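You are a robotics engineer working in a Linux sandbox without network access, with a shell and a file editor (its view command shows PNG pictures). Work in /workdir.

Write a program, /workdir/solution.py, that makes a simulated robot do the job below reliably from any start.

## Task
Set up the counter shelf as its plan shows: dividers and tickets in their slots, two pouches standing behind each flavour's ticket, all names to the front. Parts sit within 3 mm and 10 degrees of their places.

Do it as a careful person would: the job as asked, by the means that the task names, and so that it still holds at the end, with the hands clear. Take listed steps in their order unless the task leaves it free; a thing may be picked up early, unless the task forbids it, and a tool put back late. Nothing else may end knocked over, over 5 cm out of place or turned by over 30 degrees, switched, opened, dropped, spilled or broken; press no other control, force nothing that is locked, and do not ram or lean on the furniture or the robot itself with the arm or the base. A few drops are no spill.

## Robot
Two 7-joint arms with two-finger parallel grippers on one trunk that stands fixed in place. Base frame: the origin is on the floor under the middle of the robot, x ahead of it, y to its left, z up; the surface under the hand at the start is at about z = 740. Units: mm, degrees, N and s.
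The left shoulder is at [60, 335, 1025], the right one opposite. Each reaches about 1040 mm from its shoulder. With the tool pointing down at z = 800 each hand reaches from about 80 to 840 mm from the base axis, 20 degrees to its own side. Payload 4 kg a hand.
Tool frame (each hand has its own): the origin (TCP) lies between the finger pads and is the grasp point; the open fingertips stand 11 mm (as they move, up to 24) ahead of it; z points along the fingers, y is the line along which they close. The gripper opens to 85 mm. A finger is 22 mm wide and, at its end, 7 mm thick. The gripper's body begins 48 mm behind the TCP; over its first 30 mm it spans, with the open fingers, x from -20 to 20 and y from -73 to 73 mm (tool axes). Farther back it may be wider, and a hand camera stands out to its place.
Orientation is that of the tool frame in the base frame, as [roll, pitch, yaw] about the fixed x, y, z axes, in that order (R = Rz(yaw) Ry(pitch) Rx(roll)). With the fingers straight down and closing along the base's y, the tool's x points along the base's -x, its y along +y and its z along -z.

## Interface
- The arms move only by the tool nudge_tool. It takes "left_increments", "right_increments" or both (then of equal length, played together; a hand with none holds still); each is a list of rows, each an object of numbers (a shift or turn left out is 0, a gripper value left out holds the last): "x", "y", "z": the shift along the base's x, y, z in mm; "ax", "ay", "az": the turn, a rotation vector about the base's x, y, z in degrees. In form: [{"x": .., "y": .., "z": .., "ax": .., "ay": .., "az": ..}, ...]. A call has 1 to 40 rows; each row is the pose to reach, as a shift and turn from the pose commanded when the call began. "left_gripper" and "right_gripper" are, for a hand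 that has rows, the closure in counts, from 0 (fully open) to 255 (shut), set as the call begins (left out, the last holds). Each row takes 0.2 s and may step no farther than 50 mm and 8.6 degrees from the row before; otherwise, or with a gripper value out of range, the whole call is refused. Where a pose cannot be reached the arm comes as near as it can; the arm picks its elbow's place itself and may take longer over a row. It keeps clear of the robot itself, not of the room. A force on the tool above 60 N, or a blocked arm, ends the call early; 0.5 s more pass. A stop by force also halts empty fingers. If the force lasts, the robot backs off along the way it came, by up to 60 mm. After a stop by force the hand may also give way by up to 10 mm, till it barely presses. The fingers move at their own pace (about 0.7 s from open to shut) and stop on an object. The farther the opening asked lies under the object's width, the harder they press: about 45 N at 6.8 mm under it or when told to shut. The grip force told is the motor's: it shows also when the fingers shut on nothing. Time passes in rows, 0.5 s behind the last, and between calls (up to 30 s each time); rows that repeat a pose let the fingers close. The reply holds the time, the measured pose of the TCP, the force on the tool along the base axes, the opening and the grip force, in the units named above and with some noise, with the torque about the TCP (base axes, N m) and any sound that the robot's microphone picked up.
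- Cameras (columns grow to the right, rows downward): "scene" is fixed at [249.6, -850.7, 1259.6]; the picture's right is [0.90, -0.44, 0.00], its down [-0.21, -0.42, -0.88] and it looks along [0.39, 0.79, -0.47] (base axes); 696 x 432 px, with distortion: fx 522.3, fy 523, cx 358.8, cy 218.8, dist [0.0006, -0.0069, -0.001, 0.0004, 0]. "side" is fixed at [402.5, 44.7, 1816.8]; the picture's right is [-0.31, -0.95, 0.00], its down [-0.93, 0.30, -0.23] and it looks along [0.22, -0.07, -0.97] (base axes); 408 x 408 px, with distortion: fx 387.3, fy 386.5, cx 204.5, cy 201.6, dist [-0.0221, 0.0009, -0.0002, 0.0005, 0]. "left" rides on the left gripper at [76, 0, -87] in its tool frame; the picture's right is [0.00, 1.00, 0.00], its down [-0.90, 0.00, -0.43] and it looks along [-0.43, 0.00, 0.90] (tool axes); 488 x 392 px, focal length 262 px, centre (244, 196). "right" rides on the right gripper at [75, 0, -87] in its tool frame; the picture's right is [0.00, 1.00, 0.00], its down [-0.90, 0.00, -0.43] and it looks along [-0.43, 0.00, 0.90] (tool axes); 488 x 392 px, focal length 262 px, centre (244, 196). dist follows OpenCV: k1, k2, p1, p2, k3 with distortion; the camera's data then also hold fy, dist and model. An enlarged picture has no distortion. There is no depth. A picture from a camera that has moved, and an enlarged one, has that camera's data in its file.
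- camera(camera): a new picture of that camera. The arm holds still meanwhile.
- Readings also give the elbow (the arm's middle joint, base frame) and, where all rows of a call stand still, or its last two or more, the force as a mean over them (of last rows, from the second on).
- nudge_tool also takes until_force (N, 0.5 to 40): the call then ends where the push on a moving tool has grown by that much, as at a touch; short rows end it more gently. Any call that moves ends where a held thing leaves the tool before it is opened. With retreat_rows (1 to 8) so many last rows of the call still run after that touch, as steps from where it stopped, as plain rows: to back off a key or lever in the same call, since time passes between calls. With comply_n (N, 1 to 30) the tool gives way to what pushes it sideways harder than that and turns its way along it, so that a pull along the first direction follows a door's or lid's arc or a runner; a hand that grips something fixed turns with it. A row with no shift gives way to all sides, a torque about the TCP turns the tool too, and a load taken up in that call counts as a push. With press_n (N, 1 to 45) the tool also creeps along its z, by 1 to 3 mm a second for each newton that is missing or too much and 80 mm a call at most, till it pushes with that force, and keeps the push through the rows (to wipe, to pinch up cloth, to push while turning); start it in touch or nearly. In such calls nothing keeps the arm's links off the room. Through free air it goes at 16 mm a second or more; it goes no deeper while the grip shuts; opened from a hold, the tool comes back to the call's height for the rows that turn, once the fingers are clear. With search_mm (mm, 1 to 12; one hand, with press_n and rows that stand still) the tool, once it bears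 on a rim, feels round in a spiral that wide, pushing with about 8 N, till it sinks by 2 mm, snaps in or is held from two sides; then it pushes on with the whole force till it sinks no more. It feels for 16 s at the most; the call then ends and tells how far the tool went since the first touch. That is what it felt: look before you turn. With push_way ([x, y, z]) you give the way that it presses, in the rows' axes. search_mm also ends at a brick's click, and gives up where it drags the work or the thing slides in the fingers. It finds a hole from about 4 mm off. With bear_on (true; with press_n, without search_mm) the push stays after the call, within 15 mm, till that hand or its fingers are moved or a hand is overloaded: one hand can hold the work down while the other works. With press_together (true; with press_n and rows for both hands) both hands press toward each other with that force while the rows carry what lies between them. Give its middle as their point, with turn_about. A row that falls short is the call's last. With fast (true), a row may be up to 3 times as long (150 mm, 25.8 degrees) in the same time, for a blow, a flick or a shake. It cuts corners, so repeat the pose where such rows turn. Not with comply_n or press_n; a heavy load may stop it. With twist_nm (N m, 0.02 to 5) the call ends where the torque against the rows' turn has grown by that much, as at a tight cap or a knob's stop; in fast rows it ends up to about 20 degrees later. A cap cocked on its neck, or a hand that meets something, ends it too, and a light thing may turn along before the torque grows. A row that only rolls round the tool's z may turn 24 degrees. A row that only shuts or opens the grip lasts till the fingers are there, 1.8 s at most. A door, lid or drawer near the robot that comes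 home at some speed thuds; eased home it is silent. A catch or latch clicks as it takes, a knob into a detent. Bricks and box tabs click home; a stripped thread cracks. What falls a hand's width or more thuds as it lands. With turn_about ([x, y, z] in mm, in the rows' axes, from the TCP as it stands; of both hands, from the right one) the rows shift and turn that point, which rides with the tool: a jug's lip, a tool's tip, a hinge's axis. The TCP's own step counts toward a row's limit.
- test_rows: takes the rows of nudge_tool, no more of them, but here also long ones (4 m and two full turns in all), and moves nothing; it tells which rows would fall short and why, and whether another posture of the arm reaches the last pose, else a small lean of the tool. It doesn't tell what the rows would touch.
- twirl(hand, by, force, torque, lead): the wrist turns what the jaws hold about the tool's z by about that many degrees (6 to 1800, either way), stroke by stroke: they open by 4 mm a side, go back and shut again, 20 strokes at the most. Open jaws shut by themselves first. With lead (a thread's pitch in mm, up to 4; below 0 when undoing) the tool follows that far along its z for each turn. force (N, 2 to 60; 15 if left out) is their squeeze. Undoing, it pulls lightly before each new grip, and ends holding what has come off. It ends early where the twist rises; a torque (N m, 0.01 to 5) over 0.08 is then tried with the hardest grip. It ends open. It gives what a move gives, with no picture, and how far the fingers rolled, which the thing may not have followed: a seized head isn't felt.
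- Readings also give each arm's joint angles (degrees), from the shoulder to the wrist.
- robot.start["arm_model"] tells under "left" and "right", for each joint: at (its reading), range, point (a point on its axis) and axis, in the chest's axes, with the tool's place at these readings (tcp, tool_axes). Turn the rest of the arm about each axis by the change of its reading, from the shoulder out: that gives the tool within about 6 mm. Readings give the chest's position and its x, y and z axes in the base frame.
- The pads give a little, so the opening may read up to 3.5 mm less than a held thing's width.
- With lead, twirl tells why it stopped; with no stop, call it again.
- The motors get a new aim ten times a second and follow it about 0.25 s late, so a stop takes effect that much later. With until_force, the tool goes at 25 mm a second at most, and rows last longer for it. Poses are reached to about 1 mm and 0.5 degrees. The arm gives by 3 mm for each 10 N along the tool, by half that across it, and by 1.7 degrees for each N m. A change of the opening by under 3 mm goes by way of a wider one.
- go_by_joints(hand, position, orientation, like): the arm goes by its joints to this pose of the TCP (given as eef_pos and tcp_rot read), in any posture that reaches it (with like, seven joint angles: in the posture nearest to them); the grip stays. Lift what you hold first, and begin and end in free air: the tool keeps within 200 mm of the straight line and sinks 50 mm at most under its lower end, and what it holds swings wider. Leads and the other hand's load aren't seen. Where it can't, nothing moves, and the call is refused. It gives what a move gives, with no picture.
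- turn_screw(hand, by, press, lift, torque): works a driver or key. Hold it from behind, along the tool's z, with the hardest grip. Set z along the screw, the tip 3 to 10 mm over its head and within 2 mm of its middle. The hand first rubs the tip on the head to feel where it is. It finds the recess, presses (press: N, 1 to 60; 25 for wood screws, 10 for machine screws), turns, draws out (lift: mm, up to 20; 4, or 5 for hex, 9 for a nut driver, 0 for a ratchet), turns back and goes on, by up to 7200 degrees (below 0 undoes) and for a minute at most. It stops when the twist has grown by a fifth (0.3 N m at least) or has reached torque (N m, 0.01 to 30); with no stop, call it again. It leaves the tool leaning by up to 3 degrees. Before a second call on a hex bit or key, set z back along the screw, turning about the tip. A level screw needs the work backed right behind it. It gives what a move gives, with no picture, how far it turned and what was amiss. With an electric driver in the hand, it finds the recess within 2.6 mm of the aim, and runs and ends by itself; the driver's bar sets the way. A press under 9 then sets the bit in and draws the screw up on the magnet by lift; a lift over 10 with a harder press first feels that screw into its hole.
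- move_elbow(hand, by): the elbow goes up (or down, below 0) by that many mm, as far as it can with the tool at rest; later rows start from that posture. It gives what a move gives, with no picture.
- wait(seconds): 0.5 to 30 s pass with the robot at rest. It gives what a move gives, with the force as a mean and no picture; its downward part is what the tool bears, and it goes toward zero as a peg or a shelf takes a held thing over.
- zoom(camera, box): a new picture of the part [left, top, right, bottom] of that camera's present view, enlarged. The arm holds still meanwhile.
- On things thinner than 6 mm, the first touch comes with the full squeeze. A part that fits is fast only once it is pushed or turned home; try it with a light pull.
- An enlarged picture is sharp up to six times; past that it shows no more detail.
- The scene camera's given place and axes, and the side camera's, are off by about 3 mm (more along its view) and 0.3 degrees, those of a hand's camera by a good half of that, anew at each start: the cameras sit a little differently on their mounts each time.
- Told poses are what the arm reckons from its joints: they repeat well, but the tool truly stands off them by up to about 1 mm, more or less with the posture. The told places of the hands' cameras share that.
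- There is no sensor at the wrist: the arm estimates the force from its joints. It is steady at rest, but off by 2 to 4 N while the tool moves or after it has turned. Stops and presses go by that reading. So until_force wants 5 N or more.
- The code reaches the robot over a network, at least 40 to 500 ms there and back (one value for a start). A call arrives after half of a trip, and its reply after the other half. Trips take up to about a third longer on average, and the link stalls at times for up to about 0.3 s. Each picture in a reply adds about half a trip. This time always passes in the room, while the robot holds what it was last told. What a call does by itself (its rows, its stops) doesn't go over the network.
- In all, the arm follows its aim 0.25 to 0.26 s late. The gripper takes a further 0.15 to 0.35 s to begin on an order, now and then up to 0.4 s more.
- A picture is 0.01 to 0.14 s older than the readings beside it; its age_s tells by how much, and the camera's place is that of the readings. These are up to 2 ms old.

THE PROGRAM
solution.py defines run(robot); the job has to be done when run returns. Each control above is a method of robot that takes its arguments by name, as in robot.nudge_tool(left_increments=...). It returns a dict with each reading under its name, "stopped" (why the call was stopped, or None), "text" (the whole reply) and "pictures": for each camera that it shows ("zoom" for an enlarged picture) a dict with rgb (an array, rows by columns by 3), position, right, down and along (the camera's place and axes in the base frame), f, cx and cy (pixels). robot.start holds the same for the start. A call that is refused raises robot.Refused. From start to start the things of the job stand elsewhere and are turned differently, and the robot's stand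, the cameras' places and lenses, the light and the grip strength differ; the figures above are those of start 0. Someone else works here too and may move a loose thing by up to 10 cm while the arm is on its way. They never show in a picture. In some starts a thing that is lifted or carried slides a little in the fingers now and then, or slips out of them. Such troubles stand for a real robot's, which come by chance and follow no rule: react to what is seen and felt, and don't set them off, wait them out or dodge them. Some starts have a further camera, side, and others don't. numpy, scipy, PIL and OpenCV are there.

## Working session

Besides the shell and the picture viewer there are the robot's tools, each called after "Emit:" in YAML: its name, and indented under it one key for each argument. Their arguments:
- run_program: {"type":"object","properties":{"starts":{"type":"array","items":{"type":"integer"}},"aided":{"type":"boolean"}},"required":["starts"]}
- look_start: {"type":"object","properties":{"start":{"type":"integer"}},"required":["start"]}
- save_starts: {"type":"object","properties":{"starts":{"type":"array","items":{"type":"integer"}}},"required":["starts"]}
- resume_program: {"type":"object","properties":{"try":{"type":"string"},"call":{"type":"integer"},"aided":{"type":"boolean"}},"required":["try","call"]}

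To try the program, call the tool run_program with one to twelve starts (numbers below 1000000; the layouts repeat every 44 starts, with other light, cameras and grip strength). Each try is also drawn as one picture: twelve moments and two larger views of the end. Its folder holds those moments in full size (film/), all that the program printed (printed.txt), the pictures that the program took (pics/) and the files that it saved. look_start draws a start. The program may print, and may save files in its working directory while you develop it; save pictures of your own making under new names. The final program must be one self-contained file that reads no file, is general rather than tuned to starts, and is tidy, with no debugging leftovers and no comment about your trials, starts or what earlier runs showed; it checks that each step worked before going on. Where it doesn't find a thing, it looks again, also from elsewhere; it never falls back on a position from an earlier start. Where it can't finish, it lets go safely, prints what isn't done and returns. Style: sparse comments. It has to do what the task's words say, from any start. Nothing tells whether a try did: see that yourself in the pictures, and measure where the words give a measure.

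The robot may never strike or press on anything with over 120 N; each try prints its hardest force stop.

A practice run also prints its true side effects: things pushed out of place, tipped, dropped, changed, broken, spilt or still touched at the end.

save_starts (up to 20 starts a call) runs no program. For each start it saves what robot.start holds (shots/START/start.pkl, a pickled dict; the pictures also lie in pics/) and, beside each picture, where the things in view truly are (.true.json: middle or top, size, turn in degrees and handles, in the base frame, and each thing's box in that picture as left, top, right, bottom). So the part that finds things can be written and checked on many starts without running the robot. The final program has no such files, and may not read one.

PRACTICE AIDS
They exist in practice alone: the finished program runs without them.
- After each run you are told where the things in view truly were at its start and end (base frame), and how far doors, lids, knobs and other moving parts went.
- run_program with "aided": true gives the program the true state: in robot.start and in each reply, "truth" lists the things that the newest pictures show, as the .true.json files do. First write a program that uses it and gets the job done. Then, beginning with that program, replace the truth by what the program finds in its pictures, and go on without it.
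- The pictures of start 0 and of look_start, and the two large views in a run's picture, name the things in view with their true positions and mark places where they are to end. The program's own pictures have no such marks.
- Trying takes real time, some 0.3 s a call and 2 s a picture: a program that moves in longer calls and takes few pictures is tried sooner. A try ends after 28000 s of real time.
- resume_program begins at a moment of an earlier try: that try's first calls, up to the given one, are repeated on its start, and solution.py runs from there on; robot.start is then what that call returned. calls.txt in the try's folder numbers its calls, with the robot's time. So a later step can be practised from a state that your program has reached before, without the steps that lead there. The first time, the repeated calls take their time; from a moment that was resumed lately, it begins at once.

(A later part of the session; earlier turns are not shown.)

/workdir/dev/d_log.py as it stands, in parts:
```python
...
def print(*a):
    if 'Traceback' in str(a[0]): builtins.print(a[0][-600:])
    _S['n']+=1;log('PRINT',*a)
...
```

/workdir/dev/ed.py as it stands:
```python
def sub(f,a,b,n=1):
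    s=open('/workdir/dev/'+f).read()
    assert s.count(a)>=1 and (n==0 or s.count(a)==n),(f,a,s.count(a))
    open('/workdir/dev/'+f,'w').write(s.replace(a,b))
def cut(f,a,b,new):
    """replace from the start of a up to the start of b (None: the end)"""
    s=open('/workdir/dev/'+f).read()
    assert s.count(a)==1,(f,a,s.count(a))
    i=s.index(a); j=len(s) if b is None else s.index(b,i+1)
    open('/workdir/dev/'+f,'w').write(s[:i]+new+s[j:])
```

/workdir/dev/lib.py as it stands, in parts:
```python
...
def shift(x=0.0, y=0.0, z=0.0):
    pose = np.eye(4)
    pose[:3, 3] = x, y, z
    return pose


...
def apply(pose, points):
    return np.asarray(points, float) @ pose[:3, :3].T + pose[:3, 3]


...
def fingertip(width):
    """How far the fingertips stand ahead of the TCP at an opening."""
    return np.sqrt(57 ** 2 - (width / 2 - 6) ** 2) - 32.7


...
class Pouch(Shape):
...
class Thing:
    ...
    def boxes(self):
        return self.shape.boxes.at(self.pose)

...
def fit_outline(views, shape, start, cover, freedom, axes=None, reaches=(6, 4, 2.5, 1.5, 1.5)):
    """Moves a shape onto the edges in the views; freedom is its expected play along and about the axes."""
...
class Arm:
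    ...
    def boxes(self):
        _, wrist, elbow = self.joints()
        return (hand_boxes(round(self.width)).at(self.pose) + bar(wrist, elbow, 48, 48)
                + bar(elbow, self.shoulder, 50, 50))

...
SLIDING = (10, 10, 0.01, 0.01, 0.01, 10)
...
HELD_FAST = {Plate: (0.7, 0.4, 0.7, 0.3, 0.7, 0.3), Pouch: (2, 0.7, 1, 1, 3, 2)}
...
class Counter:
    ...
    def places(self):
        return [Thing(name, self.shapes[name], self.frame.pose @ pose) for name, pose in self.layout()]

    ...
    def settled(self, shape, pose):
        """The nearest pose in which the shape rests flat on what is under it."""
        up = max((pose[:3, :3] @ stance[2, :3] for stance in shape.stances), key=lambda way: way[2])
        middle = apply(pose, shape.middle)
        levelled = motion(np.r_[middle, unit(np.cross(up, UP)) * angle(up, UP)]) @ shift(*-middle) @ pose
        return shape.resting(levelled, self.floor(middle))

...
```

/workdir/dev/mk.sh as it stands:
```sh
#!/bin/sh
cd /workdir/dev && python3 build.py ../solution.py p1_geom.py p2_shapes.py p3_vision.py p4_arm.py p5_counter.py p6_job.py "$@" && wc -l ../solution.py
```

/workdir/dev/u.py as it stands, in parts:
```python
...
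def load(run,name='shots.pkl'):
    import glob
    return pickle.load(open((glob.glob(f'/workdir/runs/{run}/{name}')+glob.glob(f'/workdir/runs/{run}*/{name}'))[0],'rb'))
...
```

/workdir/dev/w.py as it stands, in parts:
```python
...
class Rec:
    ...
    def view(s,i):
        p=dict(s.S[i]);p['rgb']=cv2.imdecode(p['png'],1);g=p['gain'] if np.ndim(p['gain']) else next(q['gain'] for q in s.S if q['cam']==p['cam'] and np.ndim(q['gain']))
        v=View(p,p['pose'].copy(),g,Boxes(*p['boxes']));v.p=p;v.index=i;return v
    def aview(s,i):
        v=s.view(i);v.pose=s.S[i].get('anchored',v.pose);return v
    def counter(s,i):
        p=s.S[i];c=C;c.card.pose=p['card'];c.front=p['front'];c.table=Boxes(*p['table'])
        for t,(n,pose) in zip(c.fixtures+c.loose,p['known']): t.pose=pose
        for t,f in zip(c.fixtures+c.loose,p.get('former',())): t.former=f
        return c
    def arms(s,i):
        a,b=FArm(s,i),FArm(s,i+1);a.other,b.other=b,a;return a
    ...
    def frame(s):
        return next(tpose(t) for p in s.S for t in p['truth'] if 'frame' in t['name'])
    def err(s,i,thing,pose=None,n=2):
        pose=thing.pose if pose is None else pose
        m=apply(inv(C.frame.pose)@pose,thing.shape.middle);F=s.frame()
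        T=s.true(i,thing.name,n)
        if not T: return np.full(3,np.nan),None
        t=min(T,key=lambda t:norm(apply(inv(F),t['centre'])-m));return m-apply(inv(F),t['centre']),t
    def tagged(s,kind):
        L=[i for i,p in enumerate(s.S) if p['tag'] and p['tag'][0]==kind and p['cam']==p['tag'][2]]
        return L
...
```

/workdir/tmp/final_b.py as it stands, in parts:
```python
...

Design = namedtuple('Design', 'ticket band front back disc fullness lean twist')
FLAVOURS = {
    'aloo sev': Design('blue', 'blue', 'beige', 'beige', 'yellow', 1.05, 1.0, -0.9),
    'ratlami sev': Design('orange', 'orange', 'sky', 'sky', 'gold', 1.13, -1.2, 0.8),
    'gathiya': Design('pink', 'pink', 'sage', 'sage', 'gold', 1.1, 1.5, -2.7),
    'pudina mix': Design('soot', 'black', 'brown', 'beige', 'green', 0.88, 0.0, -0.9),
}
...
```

View /workdir/runs/025_start40/film.png

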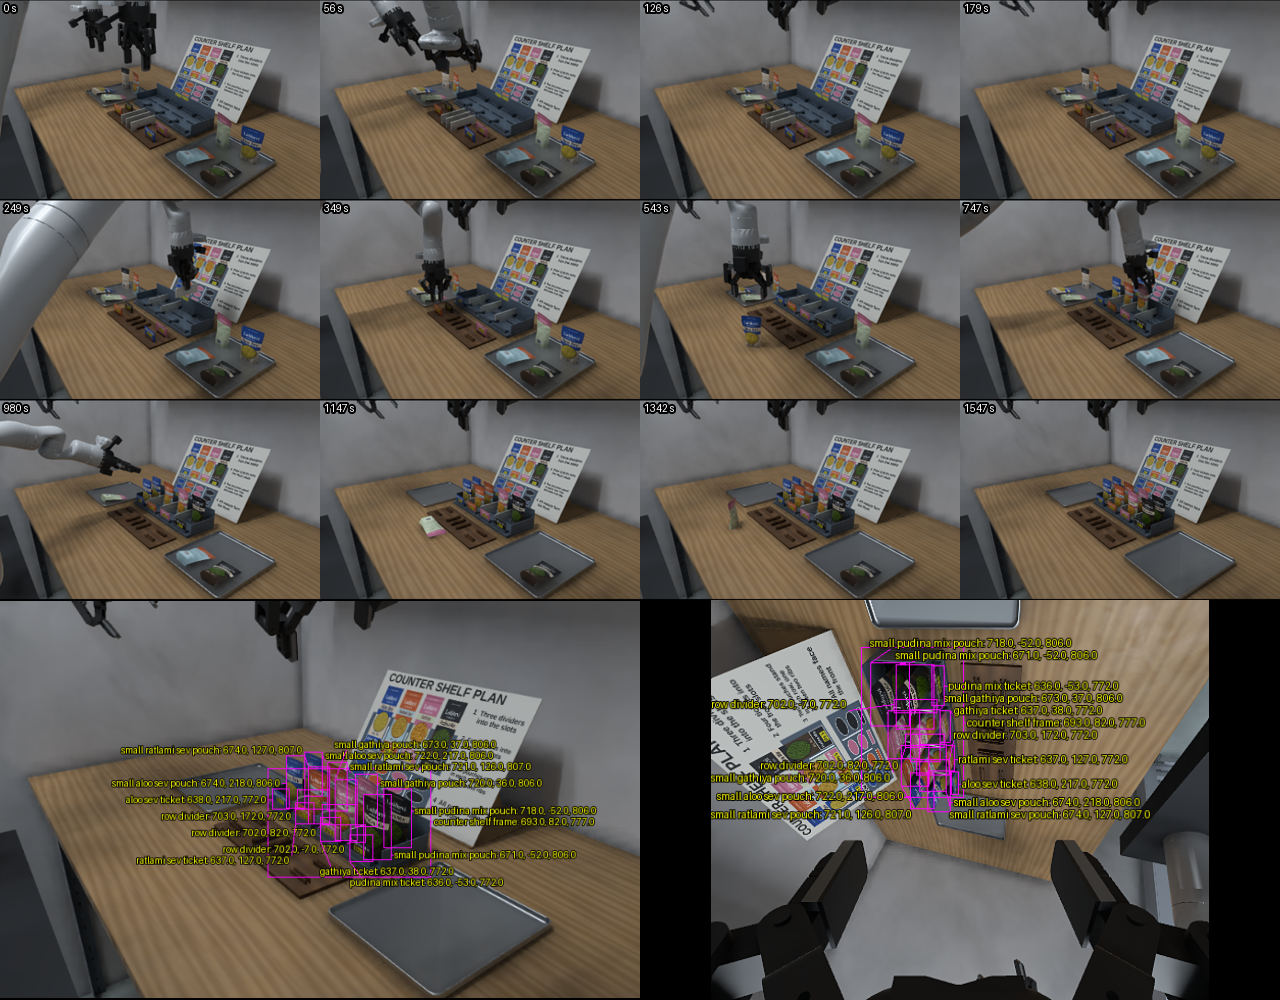

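View /workdir/tmp/ends.png

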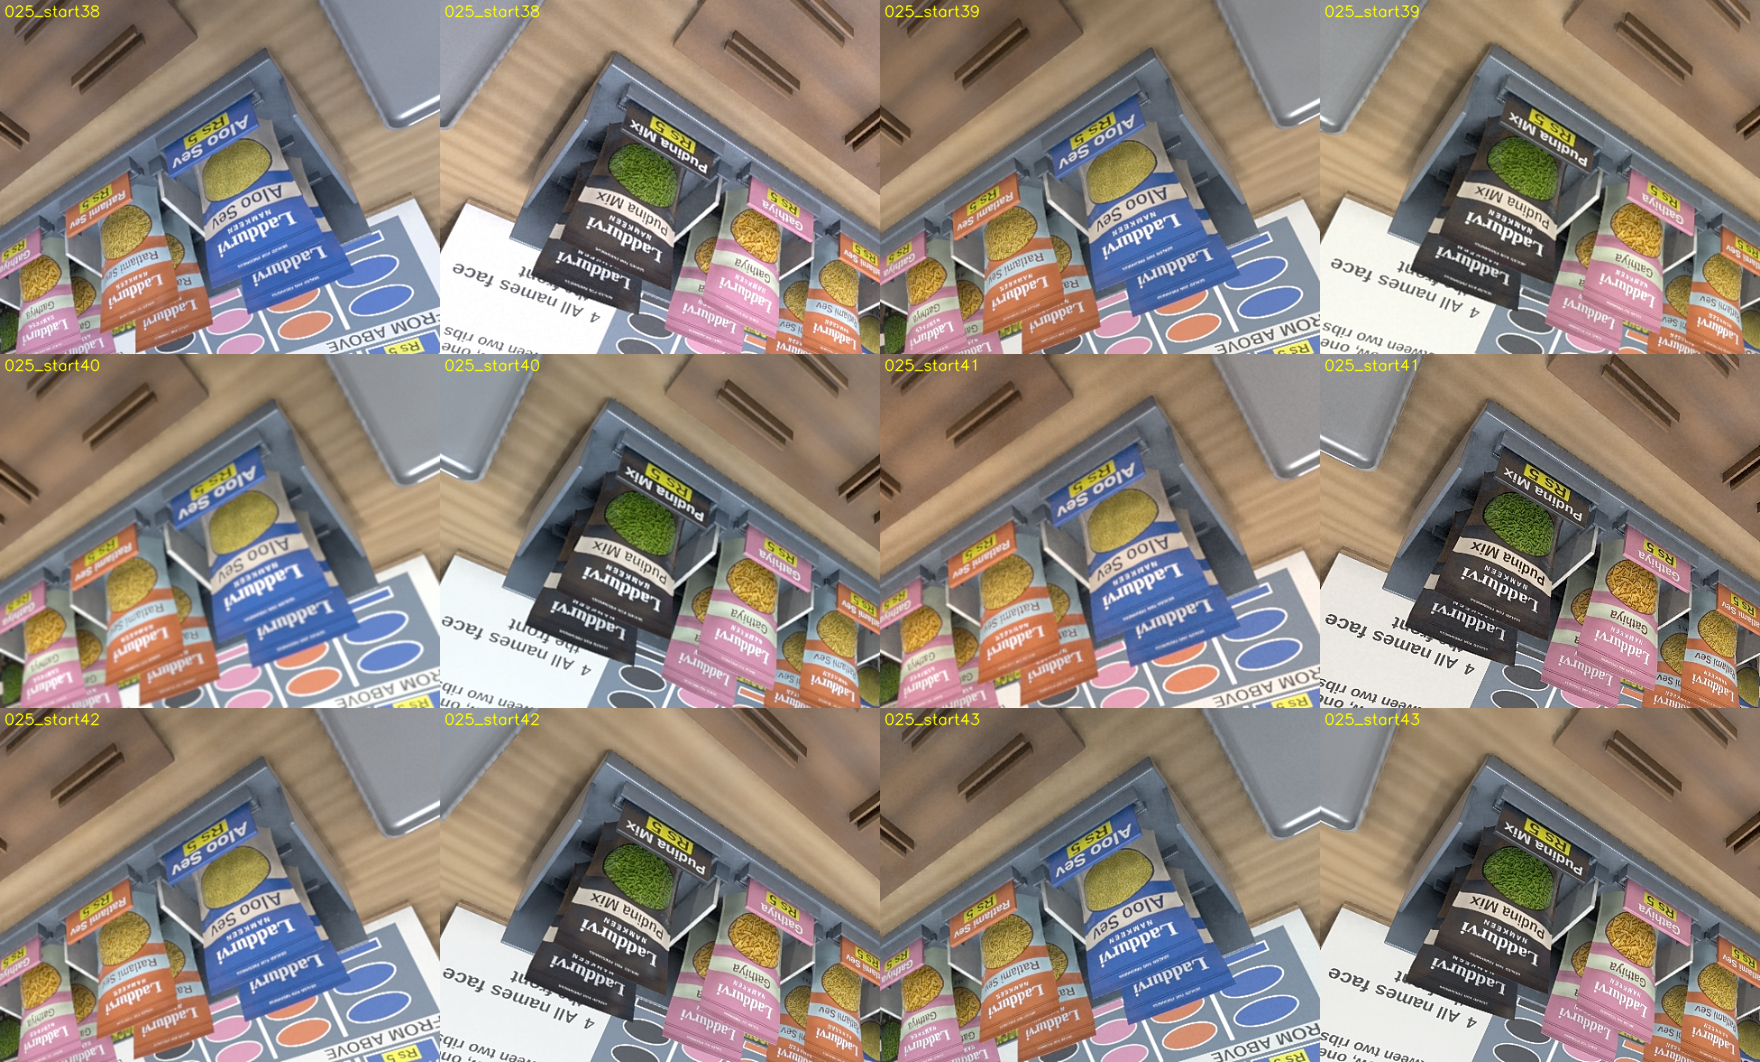

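```bash
cd /workdir/dev && grep -n "class Pouch" -A62 p2_shapes.py; cat d_log.py | head -60
```

```text
294:class Pouch(Shape):
295-    leeway, seating_depth, seating_force = 1.9, 1.5, 7
296-    press_points = ((0, 0, 38), (0, 0, 22), (0, 0, 55))
297-    stances = (np.eye(4), turn('x', 98), turn('x', -98))
298-    footings = [(stance, 1.5) for stance in stances]
299-    LEVELS = (0, 15, 32, 50, 66, 80, 92, POUCH_HEIGHT)
300-    HALF_WIDTHS = (28.3, 27.7, 28, 29.2, 30.8, 32.4, 33.7, 34)
301-    HALF_DEPTHS = (13.8, 14, 13.5, 11.5, 8.5, 4.5, 0.6, 0.3)
302-
303-    def __init__(self, design):
304-        self.design = design
305-        rings = []
306-        for z, half in zip(self.LEVELS, self.HALF_WIDTHS):
307-            xs = np.array([-half, -19.5, 0, 19.5, half])
308-            rings.append([self.surface(x * -side, z, side) for side in (-1, 1) for x in xs])
309-        across = np.array([-27, -19.5, 0, 19.5, 27])
310-        around = np.linspace(0, 2 * np.pi, 25)
311-        lines = [(1, [(-x, 80.5) for x in across]), (-1, [(x, 70) for x in across]),
312-                 (-1, [(x, 58) for x in across]),
313-                 (-1, np.c_[23 * np.cos(around), 34 + 21 * np.sin(around)])]
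314-        prints = []
315-        for side, line in lines:
316-            points = [self.surface(x, z, side) for x, z in line]
317-            prints += [(a, b, unit(np.array([(a[0] + b[0]) / 100, side, 0.1])))
318-                       for a, b in zip(points, points[1:])]
319-        super().__init__([(-30, 30, -14, 14, 0, 45), (-31.5, 31.5, -11.5, 11.5, 45, 66),
320-                          (-33, 33, -7.5, 7.5, 66, 84), (-34, 34, -2.5, 2.5, 84, POUCH_HEIGHT)],
321-                         [loft(rings)], prints)
322-        self.grasps = []
323-        for lean in range(-50, 51, 10):
324-            approach = slanted('y', lean)
325-            self.grasps += grasps_at((0, 0, 96) + 5 * approach, (0, 1, 0), approach, 6, 30, 6)
326-        for lean in range(-80, 81, 5):
327-            approach = slanted('x', lean)
328-            height, depth, width = (np.interp(abs(lean), (30, 70), ends)
329-                                    for ends in ((85, 52), (9, 3), (68, 64.4)))
330-            self.grasps += grasps_at((0, 0, height) + depth * approach, (1, 0, 0), approach,
331-                                     width, width + 11, (lean / 60) ** 2)
332-        for lean, (height, width) in itertools.product(range(-140, 141, 20), ((22, 58), (45, 61), (72, 66))):
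333-            approach = slanted('x', lean)
334-            if (POUCH_HEIGHT * (abs(lean) < 90) - height) * -approach[2] < 45:
335-                self.grasps += grasps_at((0, 0, height) + 4 * approach, (1, 0, 0), approach,
336-                                         width, width + 7, 4)
337-
338-    def surface(self, x, z, side):
339-        half = np.interp(z, self.LEVELS, self.HALF_WIDTHS)
340-        shoulder = np.interp(z, (0, 40), (0.93, 0.7))
341-        depth = np.interp(z, self.LEVELS, self.HALF_DEPTHS) * np.interp(z, (0, 45), (1, self.design.fullness))
342-        bulge = max(0.3, depth * np.interp(abs(x), (0, 19.5, half), (1, shoulder, 0)))
343-        warp = (self.design.lean + self.design.twist * x / 34) * (z / POUCH_HEIGHT) ** 3
344-        return np.array([x, side * bulge + warp, z])
345-
346-    def ink(self, point, normal):
347-        x, _, z = point
348-        if normal[1] > 0:
349-            return self.design.band if z > 80.5 else self.design.back
350-        if np.hypot(x / 23, (z - 34) / 21) < 1:
351-            return self.design.disc
352-        if 58 < z < 70:
353-            return self.design.back
354-        return self.design.band if z > 49 else self.design.front
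355-
356-


# ---- development only
import pickle, time, traceback, builtins, re
_log=open('log.txt','w'); _shots=[]; _S={'truth':{}, 'tag':'', 'job':None,'frame':None,'t0':time.time(),'n':0,'limit':4200,'most':14,'surveys':0}
np.set_printoptions(precision=1,suppress=True,linewidth=200)
def log(*a):
    s=' '.join(map(str,a));lead=len(s)-len(s.lstrip())
    if 'Traceback' not in s:
        for x,y in ((r'\[ +','['),(r' +',' '),(r'\.([ \]])',r'\1'),(r' \]',']'),(r'-0([ \]])',r'0\1'),(' sev| mix|\'',''),('; the commanded.*',''),('the force on the tool changed by as much as was asked','FORCE'),(r'stopped in (row \d+) \(\w+ hand\)',r'\1')): s=re.sub(x,y,s)
    builtins.print(' '*lead+s.strip(),file=_log,flush=True)
def print(*a):
    if 'Traceback' in str(a[0]): builtins.print(a[0][-600:])
    _S['n']+=1;log('PRINT',*a)
def _call(self,control,_o=Rig.call,**kw):
    if control in('camera','zoom','test_rows'):
        r=_o(self,control,**kw)
        if control not in _S: _S[control]=1;log('    KEYS',control,{k:type(v).__name__ for k,v in r.items()})
        return r
    try: reply=_o(self,control,**kw)
    except Setback as e: log('REFUSED',control,e); raise
    r=self.reading; h=kw.get('hand') or ('left' if 'left_increments' in kw else 'right')
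    extra=[l for l in r['text'].split('\n') if not l.startswith(('left_','right_','chest','clock'))and 'joints allow' not in l]
    log('   ',r['clock'],h[0],control[0],{k:v for k,v in kw.items() if k in('until_force','press_n',h+'_gripper')} or '',np.array(r[h+'_eef_pos']),'q',np.round(r[h+'_joint angles']).astype(int),'E',round(r[h+'_elbow'][0]),round(r[h+'_elbow'][1]),'F',np.round(r[h+'_force']),'w',r[h+'_gripper_width'],r[h+'_gripper_force'],*extra)
    return reply
Rig.call=_call
class _Robot:
    def __init__(s,r): s.r=r
    def __getattr__(s,n):
        f=getattr(s.r,n)
        if n=='test_rows':
            def g(**k):
                r=f(**k)
                if 'every row is in reach' not in r['text']: log('    TEST',r['text'][:300].replace('\n',' | '))
                return r
            return g
        if n not in('camera','zoom'): return f
        def g(**k):
            r=f(**k); _S['last']=r; return r
        return g
def _look(self,points=None,_o=Camera.look):
    v=_o(self,points); r=_S['last']; p=dict(list(r['pictures'].values())[0]); arms=self.arm.rig.arms
    p['png']=cv2.imencode('.jpg',p.pop('rgb'),[cv2.IMWRITE_JPEG_QUALITY,97,cv2.IMWRITE_JPEG_SAMPLING_FACTOR,cv2.IMWRITE_JPEG_SAMPLING_FACTOR_444])[1]
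    c=_S['job'].counter
    p.update(rigid=1,cam=self.arm.name,tag=_S['tag'],truth=r.get('truth'),pose=v.pose.copy(),gain=self.gain,boxes=(v.robot.poses,v.robot.halves),
        T={a.name:a.pose for a in arms},w={a.name:a.width for a in arms},hold={a.name:(c.loose.index(a.load),tuple(a.grasp)) for a in arms if a.load},
        known=[(t.name,t.pose) for t in c.fixtures+c.loose],former=[t.former for t in c.fixtures+c.loose],clock=self.arm.rig.reading['clock'],card=c.card.pose,front=c.front,table=c.table and (c.table.poses,c.table.halves),
        reading={k:x for k,x in self.arm.rig.reading.items() if k.startswith(('left_','right_'))})
    for t in p['truth'] or ():
        if 'frame' in t['name']: _S['frame']=tpose(t)
    v.truth=p['truth']; v.index=len(_shots); _shots.append(p); return v
Camera.look=_look
def _anchor(self,arm,v,*a,_o=Counter.anchor):
    _o(self,arm,v,*a);_shots[v.index]['anchored']=v.pose.copy();return v
Counter.anchor=_anchor
def tname(t): return t['name'].replace('small ','').replace('row ','').replace('counter shelf ','')
def tpose(t):
    c=shift(*t['centre'])@turn('z',t['yaw']);c[2,3]=740
    return c
def _up(pose): return '' if pose[2,2]>.9999 else 'up %s'%(pose[2,:3]*100).round()
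```

```bash
cd /workdir/dev && cat > t90.py <<'EOF'
# bias of pouch measurements over the frame (held and standing), against the model's lean
from w import *
import pickle
out=[];SH={}
for n in sys.argv[2:]:
    try: R=Rec(n)
    except Exception as e: print(n,e);continue
    kinds={p['tag'][0] for p in R.S if p['tag']}
    for kind in kinds-{'survey','glance'}:
      try: L=R.tagged(kind)
      except Exception: continue
      for i in L:
        c=R.counter(i);t=c.loose[R.S[i]['tag'][1]]
        if t.pose is None or not isinstance(t.shape,Pouch): continue
        arm=R.arms(i)
        if kind!='at' and not arm.load: continue
        pose=t.pose if kind=='at' else arm.pose@inv(arm.grasp.tool)
        pl=[p for p in c.places() if p.shape is t.shape and norm((p.pose-pose)[:2,3])<7 and abs((p.pose-pose)[2,3])<26]
        if not pl: continue
        cell='back' if apply(inv(c.frame.pose),pose[:3,3])[1]>0 else 'front'
        what=kind if kind=='at' else 'held20' if (pose-pl[0].pose)[2,3]>10 else 'held0'
        views=[R.aview(i),R.aview(i+1)];cover=c.boxes(t)
        if kind!='at': fix=views[0].pose@inv(R.view(i).pose);pose=fix@pose;pads=fix@arm.pose@shift(z=fingertip(arm.width)-8)
        for d in ((0,.8,1.6,2.4) if 'pudina' in t.name else (-.8,0,.8)):
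            D=t.shape.design;shape=SH.setdefault((t.name,d),None) or SH.__setitem__((t.name,d),Pouch(D._replace(lean=D.lean+d))) or SH[t.name,d]
            if kind=='at': f=fit_outline(views,shape,c.settled(shape,pose),cover,SLIDING,reaches=(5,2.5,1.5))
            else: f=fit_outline(views,shape,pose,cover,HELD_FAST[Pouch],pads,(4,2.5,1.5,1.5))
            e,T=R.err(i,t,f.pose)
            if T is not None and norm(e)<7: out.append((t.name[:6],what,cell,d,*e,f.support,*R.err(i,t,pose)[0]))
pickle.dump(out,open(sys.argv[1],'wb'))
EOF
A=$(ls /workdir/runs | grep -E '^(019|020)_'); B=$(ls /workdir/runs | grep -E '^(021|022|024)_')
(OMP_NUM_THREADS=1 timeout 560 python3 t90.py /workdir/tmp/ff1.pkl $A &  OMP_NUM_THREADS=1 timeout 560 python3 t90.py /workdir/tmp/ff2.pkl $B; wait)
python3 - <<'EOF'
import pickle,numpy as np,collections
o=pickle.load(open('/workdir/tmp/ff1.pkl','rb'))+pickle.load(open('/workdir/tmp/ff2.pkl','rb'))
G=collections.defaultdict(list)
for r in o:
    if r[1]!='held0': G[r[0],r[1],r[2] if r[0]=='pudina' else '',r[3]].append(r[4:])
for k in sorted(G):
    a=np.array(G[k]);print(*k,len(a),'mean',a.mean(0)[:3].round(2),'sd',a.std(0)[:2].round(2),'sup %.3f'%a[:,3].mean(),'prior',a.mean(0)[4:6].round(2))
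EOF
```

```text
aloo s at  -0.8 77 mean [ 0.18 -0.17  0.25] sd [0.51 0.5 ] sup 0.695 prior [ 0.3  -0.17]
aloo s at  0 77 mean [ 0.16 -0.39  0.25] sd [0.52 0.46] sup 0.715 prior [ 0.3  -0.17]
aloo s at  0.8 77 mean [ 0.19 -0.64  0.25] sd [0.55 0.43] sup 0.728 prior [ 0.3  -0.17]
aloo s held20  -0.8 70 mean [ 0.35 -0.04 -0.61] sd [0.57 0.46] sup 0.758 prior [0.32 0.  ]
aloo s held20  0 70 mean [ 0.34 -0.14 -0.62] sd [0.57 0.48] sup 0.766 prior [0.32 0.  ]
aloo s held20  0.8 70 mean [ 0.33 -0.28 -0.62] sd [0.57 0.47] sup 0.775 prior [0.32 0.  ]
gathiy at  -0.8 69 mean [0.36 0.61 0.25] sd [0.45 0.41] sup 0.681 prior [0.42 0.08]
gathiy at  0 69 mean [0.37 0.25 0.25] sd [0.46 0.41] sup 0.697 prior [0.42 0.08]
gathiy at  0.8 69 mean [ 0.41 -0.14  0.25] sd [0.51 0.39] sup 0.700 prior [0.42 0.08]
gathiy held20  -0.8 66 mean [ 0.34  0.28 -0.22] sd [0.45 0.32] sup 0.765 prior [0.3 0.3]
gathiy held20  0 66 mean [ 0.35  0.13 -0.23] sd [0.45 0.31] sup 0.764 prior [0.3 0.3]
gathiy held20  0.8 66 mean [ 0.34 -0.04 -0.22] sd [0.45 0.31] sup 0.761 prior [0.3 0.3]
pudina at back 0 37 mean [0.76 0.46 0.25] sd [0.5  0.76] sup 0.620 prior [0.58 1.02]
pudina at back 0.8 37 mean [0.9  0.4  0.25] sd [0.46 0.78] sup 0.603 prior [0.58 1.02]
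pudina at back 1.6 37 mean [0.97 0.5  0.25] sd [0.47 0.65] sup 0.603 prior [0.58 1.02]
pudina at back 2.4 37 mean [0.98 0.4  0.25] sd [0.5  0.57] sup 0.605 prior [0.58 1.02]
pudina at front 0 32 mean [0.2  0.31 0.25] sd [0.51 0.45] sup 0.651 prior [0.39 0.51]
pudina at front 0.8 32 mean [0.51 0.27 0.25] sd [0.49 0.47] sup 0.644 prior [0.39 0.51]
pudina at front 1.6 32 mean [0.55 0.16 0.25] sd [0.55 0.48] sup 0.642 prior [0.39 0.51]
pudina at front 2.4 32 mean [ 0.48 -0.04  0.25] sd [0.57 0.49] sup 0.637 prior [0.39 0.51]
pudina held20 back 0 35 mean [ 0.33  1.05 -0.45] sd [0.51 0.43] sup 0.719 prior [0.29 0.9 ]
pudina held20 back 0.8 35 mean [ 0.31  0.93 -0.47] sd [0.51 0.45] sup 0.717 prior [0.29 0.9 ]
pudina held20 back 1.6 35 mean [ 0.28  0.79 -0.47] sd [0.51 0.47] sup 0.719 prior [0.29 0.9 ]
pudina held20 back 2.4 35 mean [ 0.27  0.66 -0.46] sd [0.51 0.51] sup 0.722 prior [0.29 0.9 ]
pudina held20 front 0 31 mean [ 0.39  0.8  -0.27] sd [0.56 0.42] sup 0.748 prior [0.4  0.42]
pudina held20 front 0.8 31 mean [ 0.39  0.73 -0.29] sd [0.56 0.38] sup 0.746 prior [0.4  0.42]
pudina held20 front 1.6 31 mean [ 0.39  0.65 -0.3 ] sd [0.56 0.32] sup 0.749 prior [0.4  0.42]
pudina held20 front 2.4 31 mean [ 0.37  0.52 -0.3 ] sd [0.55 0.31] sup 0.755 prior [0.4  0.42]
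ratlam at  -0.8 66 mean [-0.31  0.54 -0.75] sd [0.56 0.36] sup 0.709 prior [-0.55  0.54]
ratlam at  0 66 mean [-0.39  0.17 -0.75] sd [0.56 0.38] sup 0.694 prior [-0.55  0.54]
ratlam at  0.8 66 mean [-0.43  0.01 -0.75] sd [0.54 0.43] sup 0.676 prior [-0.55  0.54]
ratlam held20  -0.8 66 mean [-0.2   0.58 -0.32] sd [0.5  0.46] sup 0.753 prior [-0.13  0.48]
ratlam held20  0 66 mean [-0.2   0.46 -0.37] sd [0.51 0.46] sup 0.749 prior [-0.13  0.48]
ratlam held20  0.8 66 mean [-0.21  0.33 -0.41] sd [0.51 0.48] sup 0.749 prior [-0.13  0.48]
```

```bash
cd /workdir/dev && cat > t91.py <<'EOF'
from w import *
import pickle
out=[];SH={}
def make(D,d):
    class P(Pouch):
        HALF_DEPTHS=np.array(Pouch.HALF_DEPTHS)+d[1]*np.array([1,1,.5,0,0,0,0,0])
        HALF_WIDTHS=np.array(Pouch.HALF_WIDTHS)+d[3]
        def surface(s,x,z,side): return Pouch.surface(s,x,z,side)+(0,d[2],0)
    return P(D._replace(fullness=D.fullness+d[0]))
V=[(0,0,0,0),(.15,0,0,0),(0,1.2,0,0),(0,-1.2,0,0),(0,0,.8,0),(0,0,0,.7),(0,0,0,-.7)]
for n in sys.argv[2:]:
    R=Rec(n)
    for kind in ('at','load'):
      for i in R.tagged(kind):
        c=R.counter(i);t=c.loose[R.S[i]['tag'][1]]
        if t.pose is None or t.name!='pudina mix pouch': continue
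        arm=R.arms(i)
        if kind!='at' and not arm.load: continue
        pose=t.pose if kind=='at' else arm.pose@inv(arm.grasp.tool)
        pl=[p for p in c.places() if p.shape is t.shape and norm((p.pose-pose)[:2,3])<7 and abs((p.pose-pose)[2,3])<26]
        if not pl: continue
        if kind!='at' and (pose-pl[0].pose)[2,3]<10: continue
        views=[R.aview(i),R.aview(i+1)];cover=c.boxes(t)
        side='behind' if apply(inv(pose),views[0].eye)[1]>0 else 'before'
        if kind!='at': fix=views[0].pose@inv(R.view(i).pose);pose=fix@pose;pads=fix@arm.pose@shift(z=fingertip(arm.width)-8)
        for d in V:
            if d not in SH: SH[d]=make(t.shape.design,d)
            shape=SH[d]
            if kind=='at': f=fit_outline(views,shape,c.settled(shape,pose),cover,SLIDING,reaches=(5,2.5,1.5))
            else:
                f=fit_outline(views,shape,pose,cover,HELD_FAST[Pouch],pads,(4,2.5,1.5,1.5));f=fit_outline(views,shape,f.pose,cover,HELD_FAST[Pouch],pads,(4,2.5,1.5,1.5))
            e,T=R.err(i,t,f.pose)
            if T is not None and norm(e)<7: out.append((kind,side,d,*e,f.support))
pickle.dump(out,open(sys.argv[1],'wb'))
EOF
grep -n "_S\['tag'\]=" d_log.py | cut -c1-160
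A=$(ls /workdir/runs | grep -E '^(019|020)_'); B=$(ls /workdir/runs | grep -E '^(021|022|024)_')
(OMP_NUM_THREADS=1 timeout 560 python3 t91.py /workdir/tmp/ff1.pkl $A &  OMP_NUM_THREADS=1 timeout 560 python3 t91.py /workdir/tmp/ff2.pkl $B; wait)
python3 - <<'EOF'
import pickle,numpy as np,collections
o=pickle.load(open('/workdir/tmp/ff1.pkl','rb'))+pickle.load(open('/workdir/tmp/ff2.pkl','rb'))
G=collections.defaultdict(list)
for r in o: G[r[:3]].append(r[3:])
for k in sorted(G):
    a=np.array(G[k]);print(*k,len(a),'mean',a.mean(0)[:3].round(2),'sd',a.std(0)[:2].round(2),'sup %.3f'%a[:,3].mean())
EOF
```

```text
79:    _S['tag']=('at',self.loose.index(thing),arm.name);_J.clear();i=len(_shots)
81:    finally: _S['tag']='';log(' AT',i,_err(self,thing,thing.pose),_merit(thing))
84:    _S['tag']=('load',self.loose.index(arm.load),arm.name);g=arm.grasp.tool;i=len(_shots);r=_o(self,arm);_S['tag']=''
at before (0, -1.2, 0, 0) 4 mean [ 0.63 -0.25  0.25] sd [0.47 0.36] sup 0.633
at before (0, 0, 0, -0.7) 4 mean [ 0.99 -0.24  0.25] sd [0.64 0.4 ] sup 0.636
at before (0, 0, 0, 0) 4 mean [ 0.67 -0.09  0.25] sd [0.47 0.42] sup 0.637
at before (0, 0, 0, 0.7) 4 mean [ 0.64 -0.01  0.25] sd [0.34 0.34] sup 0.633
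at before (0, 0, 0.8, 0) 4 mean [ 0.52 -0.36  0.25] sd [0.46 0.94] sup 0.621
at before (0, 1.2, 0, 0) 4 mean [0.62 0.2  0.25] sd [0.44 0.35] sup 0.624
at before (0.15, 0, 0, 0) 4 mean [0.54 0.84 0.25] sd [0.35 0.36] sup 0.648
at behind (0, -1.2, 0, 0) 65 mean [0.47 0.5  0.25] sd [0.61 0.63] sup 0.628
at behind (0, 0, 0, -0.7) 65 mean [0.66 0.86 0.25] sd [0.71 0.72] sup 0.617
at behind (0, 0, 0, 0) 65 mean [0.49 0.42 0.25] sd [0.58 0.64] sup 0.634
at behind (0, 0, 0, 0.7) 65 mean [ 0.06 -0.07  0.25] sd [0.64 0.48] sup 0.641
at behind (0, 0, 0.8, 0) 65 mean [ 0.52 -0.33  0.25] sd [0.57 0.64] sup 0.633
at behind (0, 1.2, 0, 0) 65 mean [0.47 0.45 0.25] sd [0.55 0.65] sup 0.630
at behind (0.15, 0, 0, 0) 65 mean [0.52 0.8  0.25] sd [0.51 0.59] sup 0.629
load before (0, -1.2, 0, 0) 3 mean [ 0.39  0.83 -1.08] sd [0.28 0.89] sup 0.596
load before (0, 0, 0, -0.7) 3 mean [ 0.38  1.01 -1.04] sd [0.38 0.95] sup 0.615
load before (0, 0, 0, 0) 3 mean [ 0.29  1.06 -0.94] sd [0.34 1.09] sup 0.601
load before (0, 0, 0, 0.7) 3 mean [ 0.2   1.02 -0.92] sd [0.39 1.  ] sup 0.590
load before (0, 0, 0.8, 0) 3 mean [ 0.27  0.57 -1.29] sd [0.35 1.07] sup 0.610
load before (0, 1.2, 0, 0) 3 mean [ 0.41  1.22 -0.92] sd [0.35 0.77] sup 0.600
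load before (0.15, 0, 0, 0) 3 mean [ 0.36  1.04 -0.88] sd [0.26 0.94] sup 0.601
load behind (0, -1.2, 0, 0) 63 mean [ 0.33  1.03 -0.52] sd [0.53 0.4 ] sup 0.730
load behind (0, 0, 0, -0.7) 63 mean [ 0.23  1.11 -0.5 ] sd [0.56 0.37] sup 0.729
load behind (0, 0, 0, 0) 63 mean [ 0.37  0.99 -0.46] sd [0.53 0.4 ] sup 0.746
load behind (0, 0, 0, 0.7) 63 mean [ 0.4   0.6  -0.36] sd [0.52 0.42] sup 0.748
load behind (0, 0, 0.8, 0) 63 mean [ 0.37  0.28 -0.52] sd [0.53 0.36] sup 0.749
load behind (0, 1.2, 0, 0) 63 mean [ 0.33  0.99 -0.41] sd [0.53 0.4 ] sup 0.725
load behind (0.15, 0, 0, 0) 63 mean [ 0.38  1.07 -0.12] sd [0.51 0.35] sup 0.739
```

```bash
cd /workdir/dev && python3 - <<'EOF'
from ed import *
f='p2_shapes.py'
sub(f,"Design = namedtuple('Design', 'ticket band front back disc fullness lean twist')","# The inks of each flavour, and how its pouch bulges, stands off its middle, leans and twists.\nDesign = namedtuple('Design', 'ticket band front back disc fullness offset lean twist')")
sub(f,"1.05, 1.0, -0.9)","1.05, -0.1, 1.0, -0.9)")
sub(f,"1.13, -1.2, 0.8)","1.13, 0.1, -1.2, 0.8)")
sub(f,"1.1, 1.5, -2.7)","1.1, 0.2, 1.5, -2.7)")
sub(f,"0.88, 0.0, -0.9)","0.88, 0.8, 0.0, -0.9)")
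sub(f,"return np.array([x, side * bulge + warp, z])","return np.array([x, self.design.offset + side * bulge + warp, z])")
EOF
./mk.sh && cp /workdir/solution.py /workdir/tmp/final_c.py && python3 t85.py 35 36 | cut -c1-60; diff /workdir/tmp/final_b.py /workdir/solution.py; grep -n "#" /workdir/solution.py | cut -c1-150; grep -nE "open\(|pickle|imwrite|truth" /workdir/solution.py; grep -n "print(" /workdir/solution.py; ls /workdir/runs | sed 's/.*start//' | sort -un | tr '\n' ' '; ls /workdir/shots | sort -n | tr '\n' ' '
```

```text
1987 ../solution.py
35 -70 [134.71  26.98  66.25] [0. 0. 1.] anch [-0.91 -0.44  
35 -60 [134.04  26.86  66.25] [-0.  0.  1.] anch [-0.67 -0.5
35 -56 [134.03  26.49  66.25] [-0.  0.  1.] anch [-0.82 -0.7
35 -46 [134.71  26.91  66.25] [-0.  0.  1.] anch [-0.67 -0.5
35 -42 [134.96  26.94  66.25] [-0.  0.  1.] anch [-0.78 -0.6
35 -32 [135.38  27.17  66.25] [-0.  0.  1.] anch [-0.59 -0.4
35 -28 [135.26  27.    66.25] [-0.  0.  1.] anch [-0.89 -0.5
35 -18 [135.14  27.14  66.25] [-0. -0.  1.] anch [-0.63 -0.4
36 -36 [134.83 -21.05  66.25] [ 0. -0.  1.] anch [-0.98 -0.0
154c154,155
< Design = namedtuple('Design', 'ticket band front back disc fullness lean twist')
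---
> # The inks of each flavour, and how its pouch bulges, stands off its middle, leans and twists.
> Design = namedtuple('Design', 'ticket band front back disc fullness offset lean twist')
156,159c157,160
<     'aloo sev': Design('blue', 'blue', 'beige', 'beige', 'yellow', 1.05, 1.0, -0.9),
<     'ratlami sev': Design('orange', 'orange', 'sky', 'sky', 'gold', 1.13, -1.2, 0.8),
<     'gathiya': Design('pink', 'pink', 'sage', 'sage', 'gold', 1.1, 1.5, -2.7),
<     'pudina mix': Design('soot', 'black', 'brown', 'beige', 'green', 0.88, 0.0, -0.9),
---
>     'aloo sev': Design('blue', 'blue', 'beige', 'beige', 'yellow', 1.05, -0.1, 1.0, -0.9),
>     'ratlami sev': Design('orange', 'orange', 'sky', 'sky', 'gold', 1.13, 0.1, -1.2, 0.8),
>     'gathiya': Design('pink', 'pink', 'sage', 'sage', 'gold', 1.1, 0.2, 1.5, -2.7),
>     'pudina mix': Design('soot', 'black', 'brown', 'beige', 'green', 0.88, 0.8, 0.0, -0.9),
510c511
<         return np.array([x, side * bulge + warp, z])
---
>         return np.array([x, self.design.offset + side * bulge + warp, z])
20:# ---------------------------------------------------------------- geometry
152:# ---------------------------------------------------------------- models of the things
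154:# The inks of each flavour, and how its pouch bulges, stands off its middle, leans and twists.
163:# Mean and spread of log brightness, redness and yellowness, in pictures balanced on the table.
185:# The share of each lighting and its change of tint; shade takes on the colour of the ground.
570:# ---------------------------------------------------------------- vision
864:        # A rough pose on the thing has to beat one that is out of sight.
881:# ---------------------------------------------------------------- arms
1043:            # The aim follows the readings only in part, as the joints stick by a little.
1123:# ---------------------------------------------------------------- the counter
1483:# ---------------------------------------------------------------- planning
1669:# ---------------------------------------------------------------- the job
1671:# Vantages: how far to the hand's own side, how far back and how high; of the table, then of the frame.
1925:            print(setback)
1975:            print(f'stopped: {error!r}')
1980:            print('not done: the whole shelf')
1983:                print(f'not done: {place.name}')
0 1 2 3 4 5 6 7 8 9 10 11 12 13 14 15 16 17 18 19 20 21 22 23 24 25 26 27 28 29 30 31 32 33 34 35 36 37 38 39 40 41 42 43 44 45 46 47 48 49 51 52 53 54 55 57 60 62 0 1 2 3 4 5 6 7 8 9 10 11 12 13 14 15 16 17 18 19 20 21 22 23 24 25 26 27 28 29 30 31 
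```

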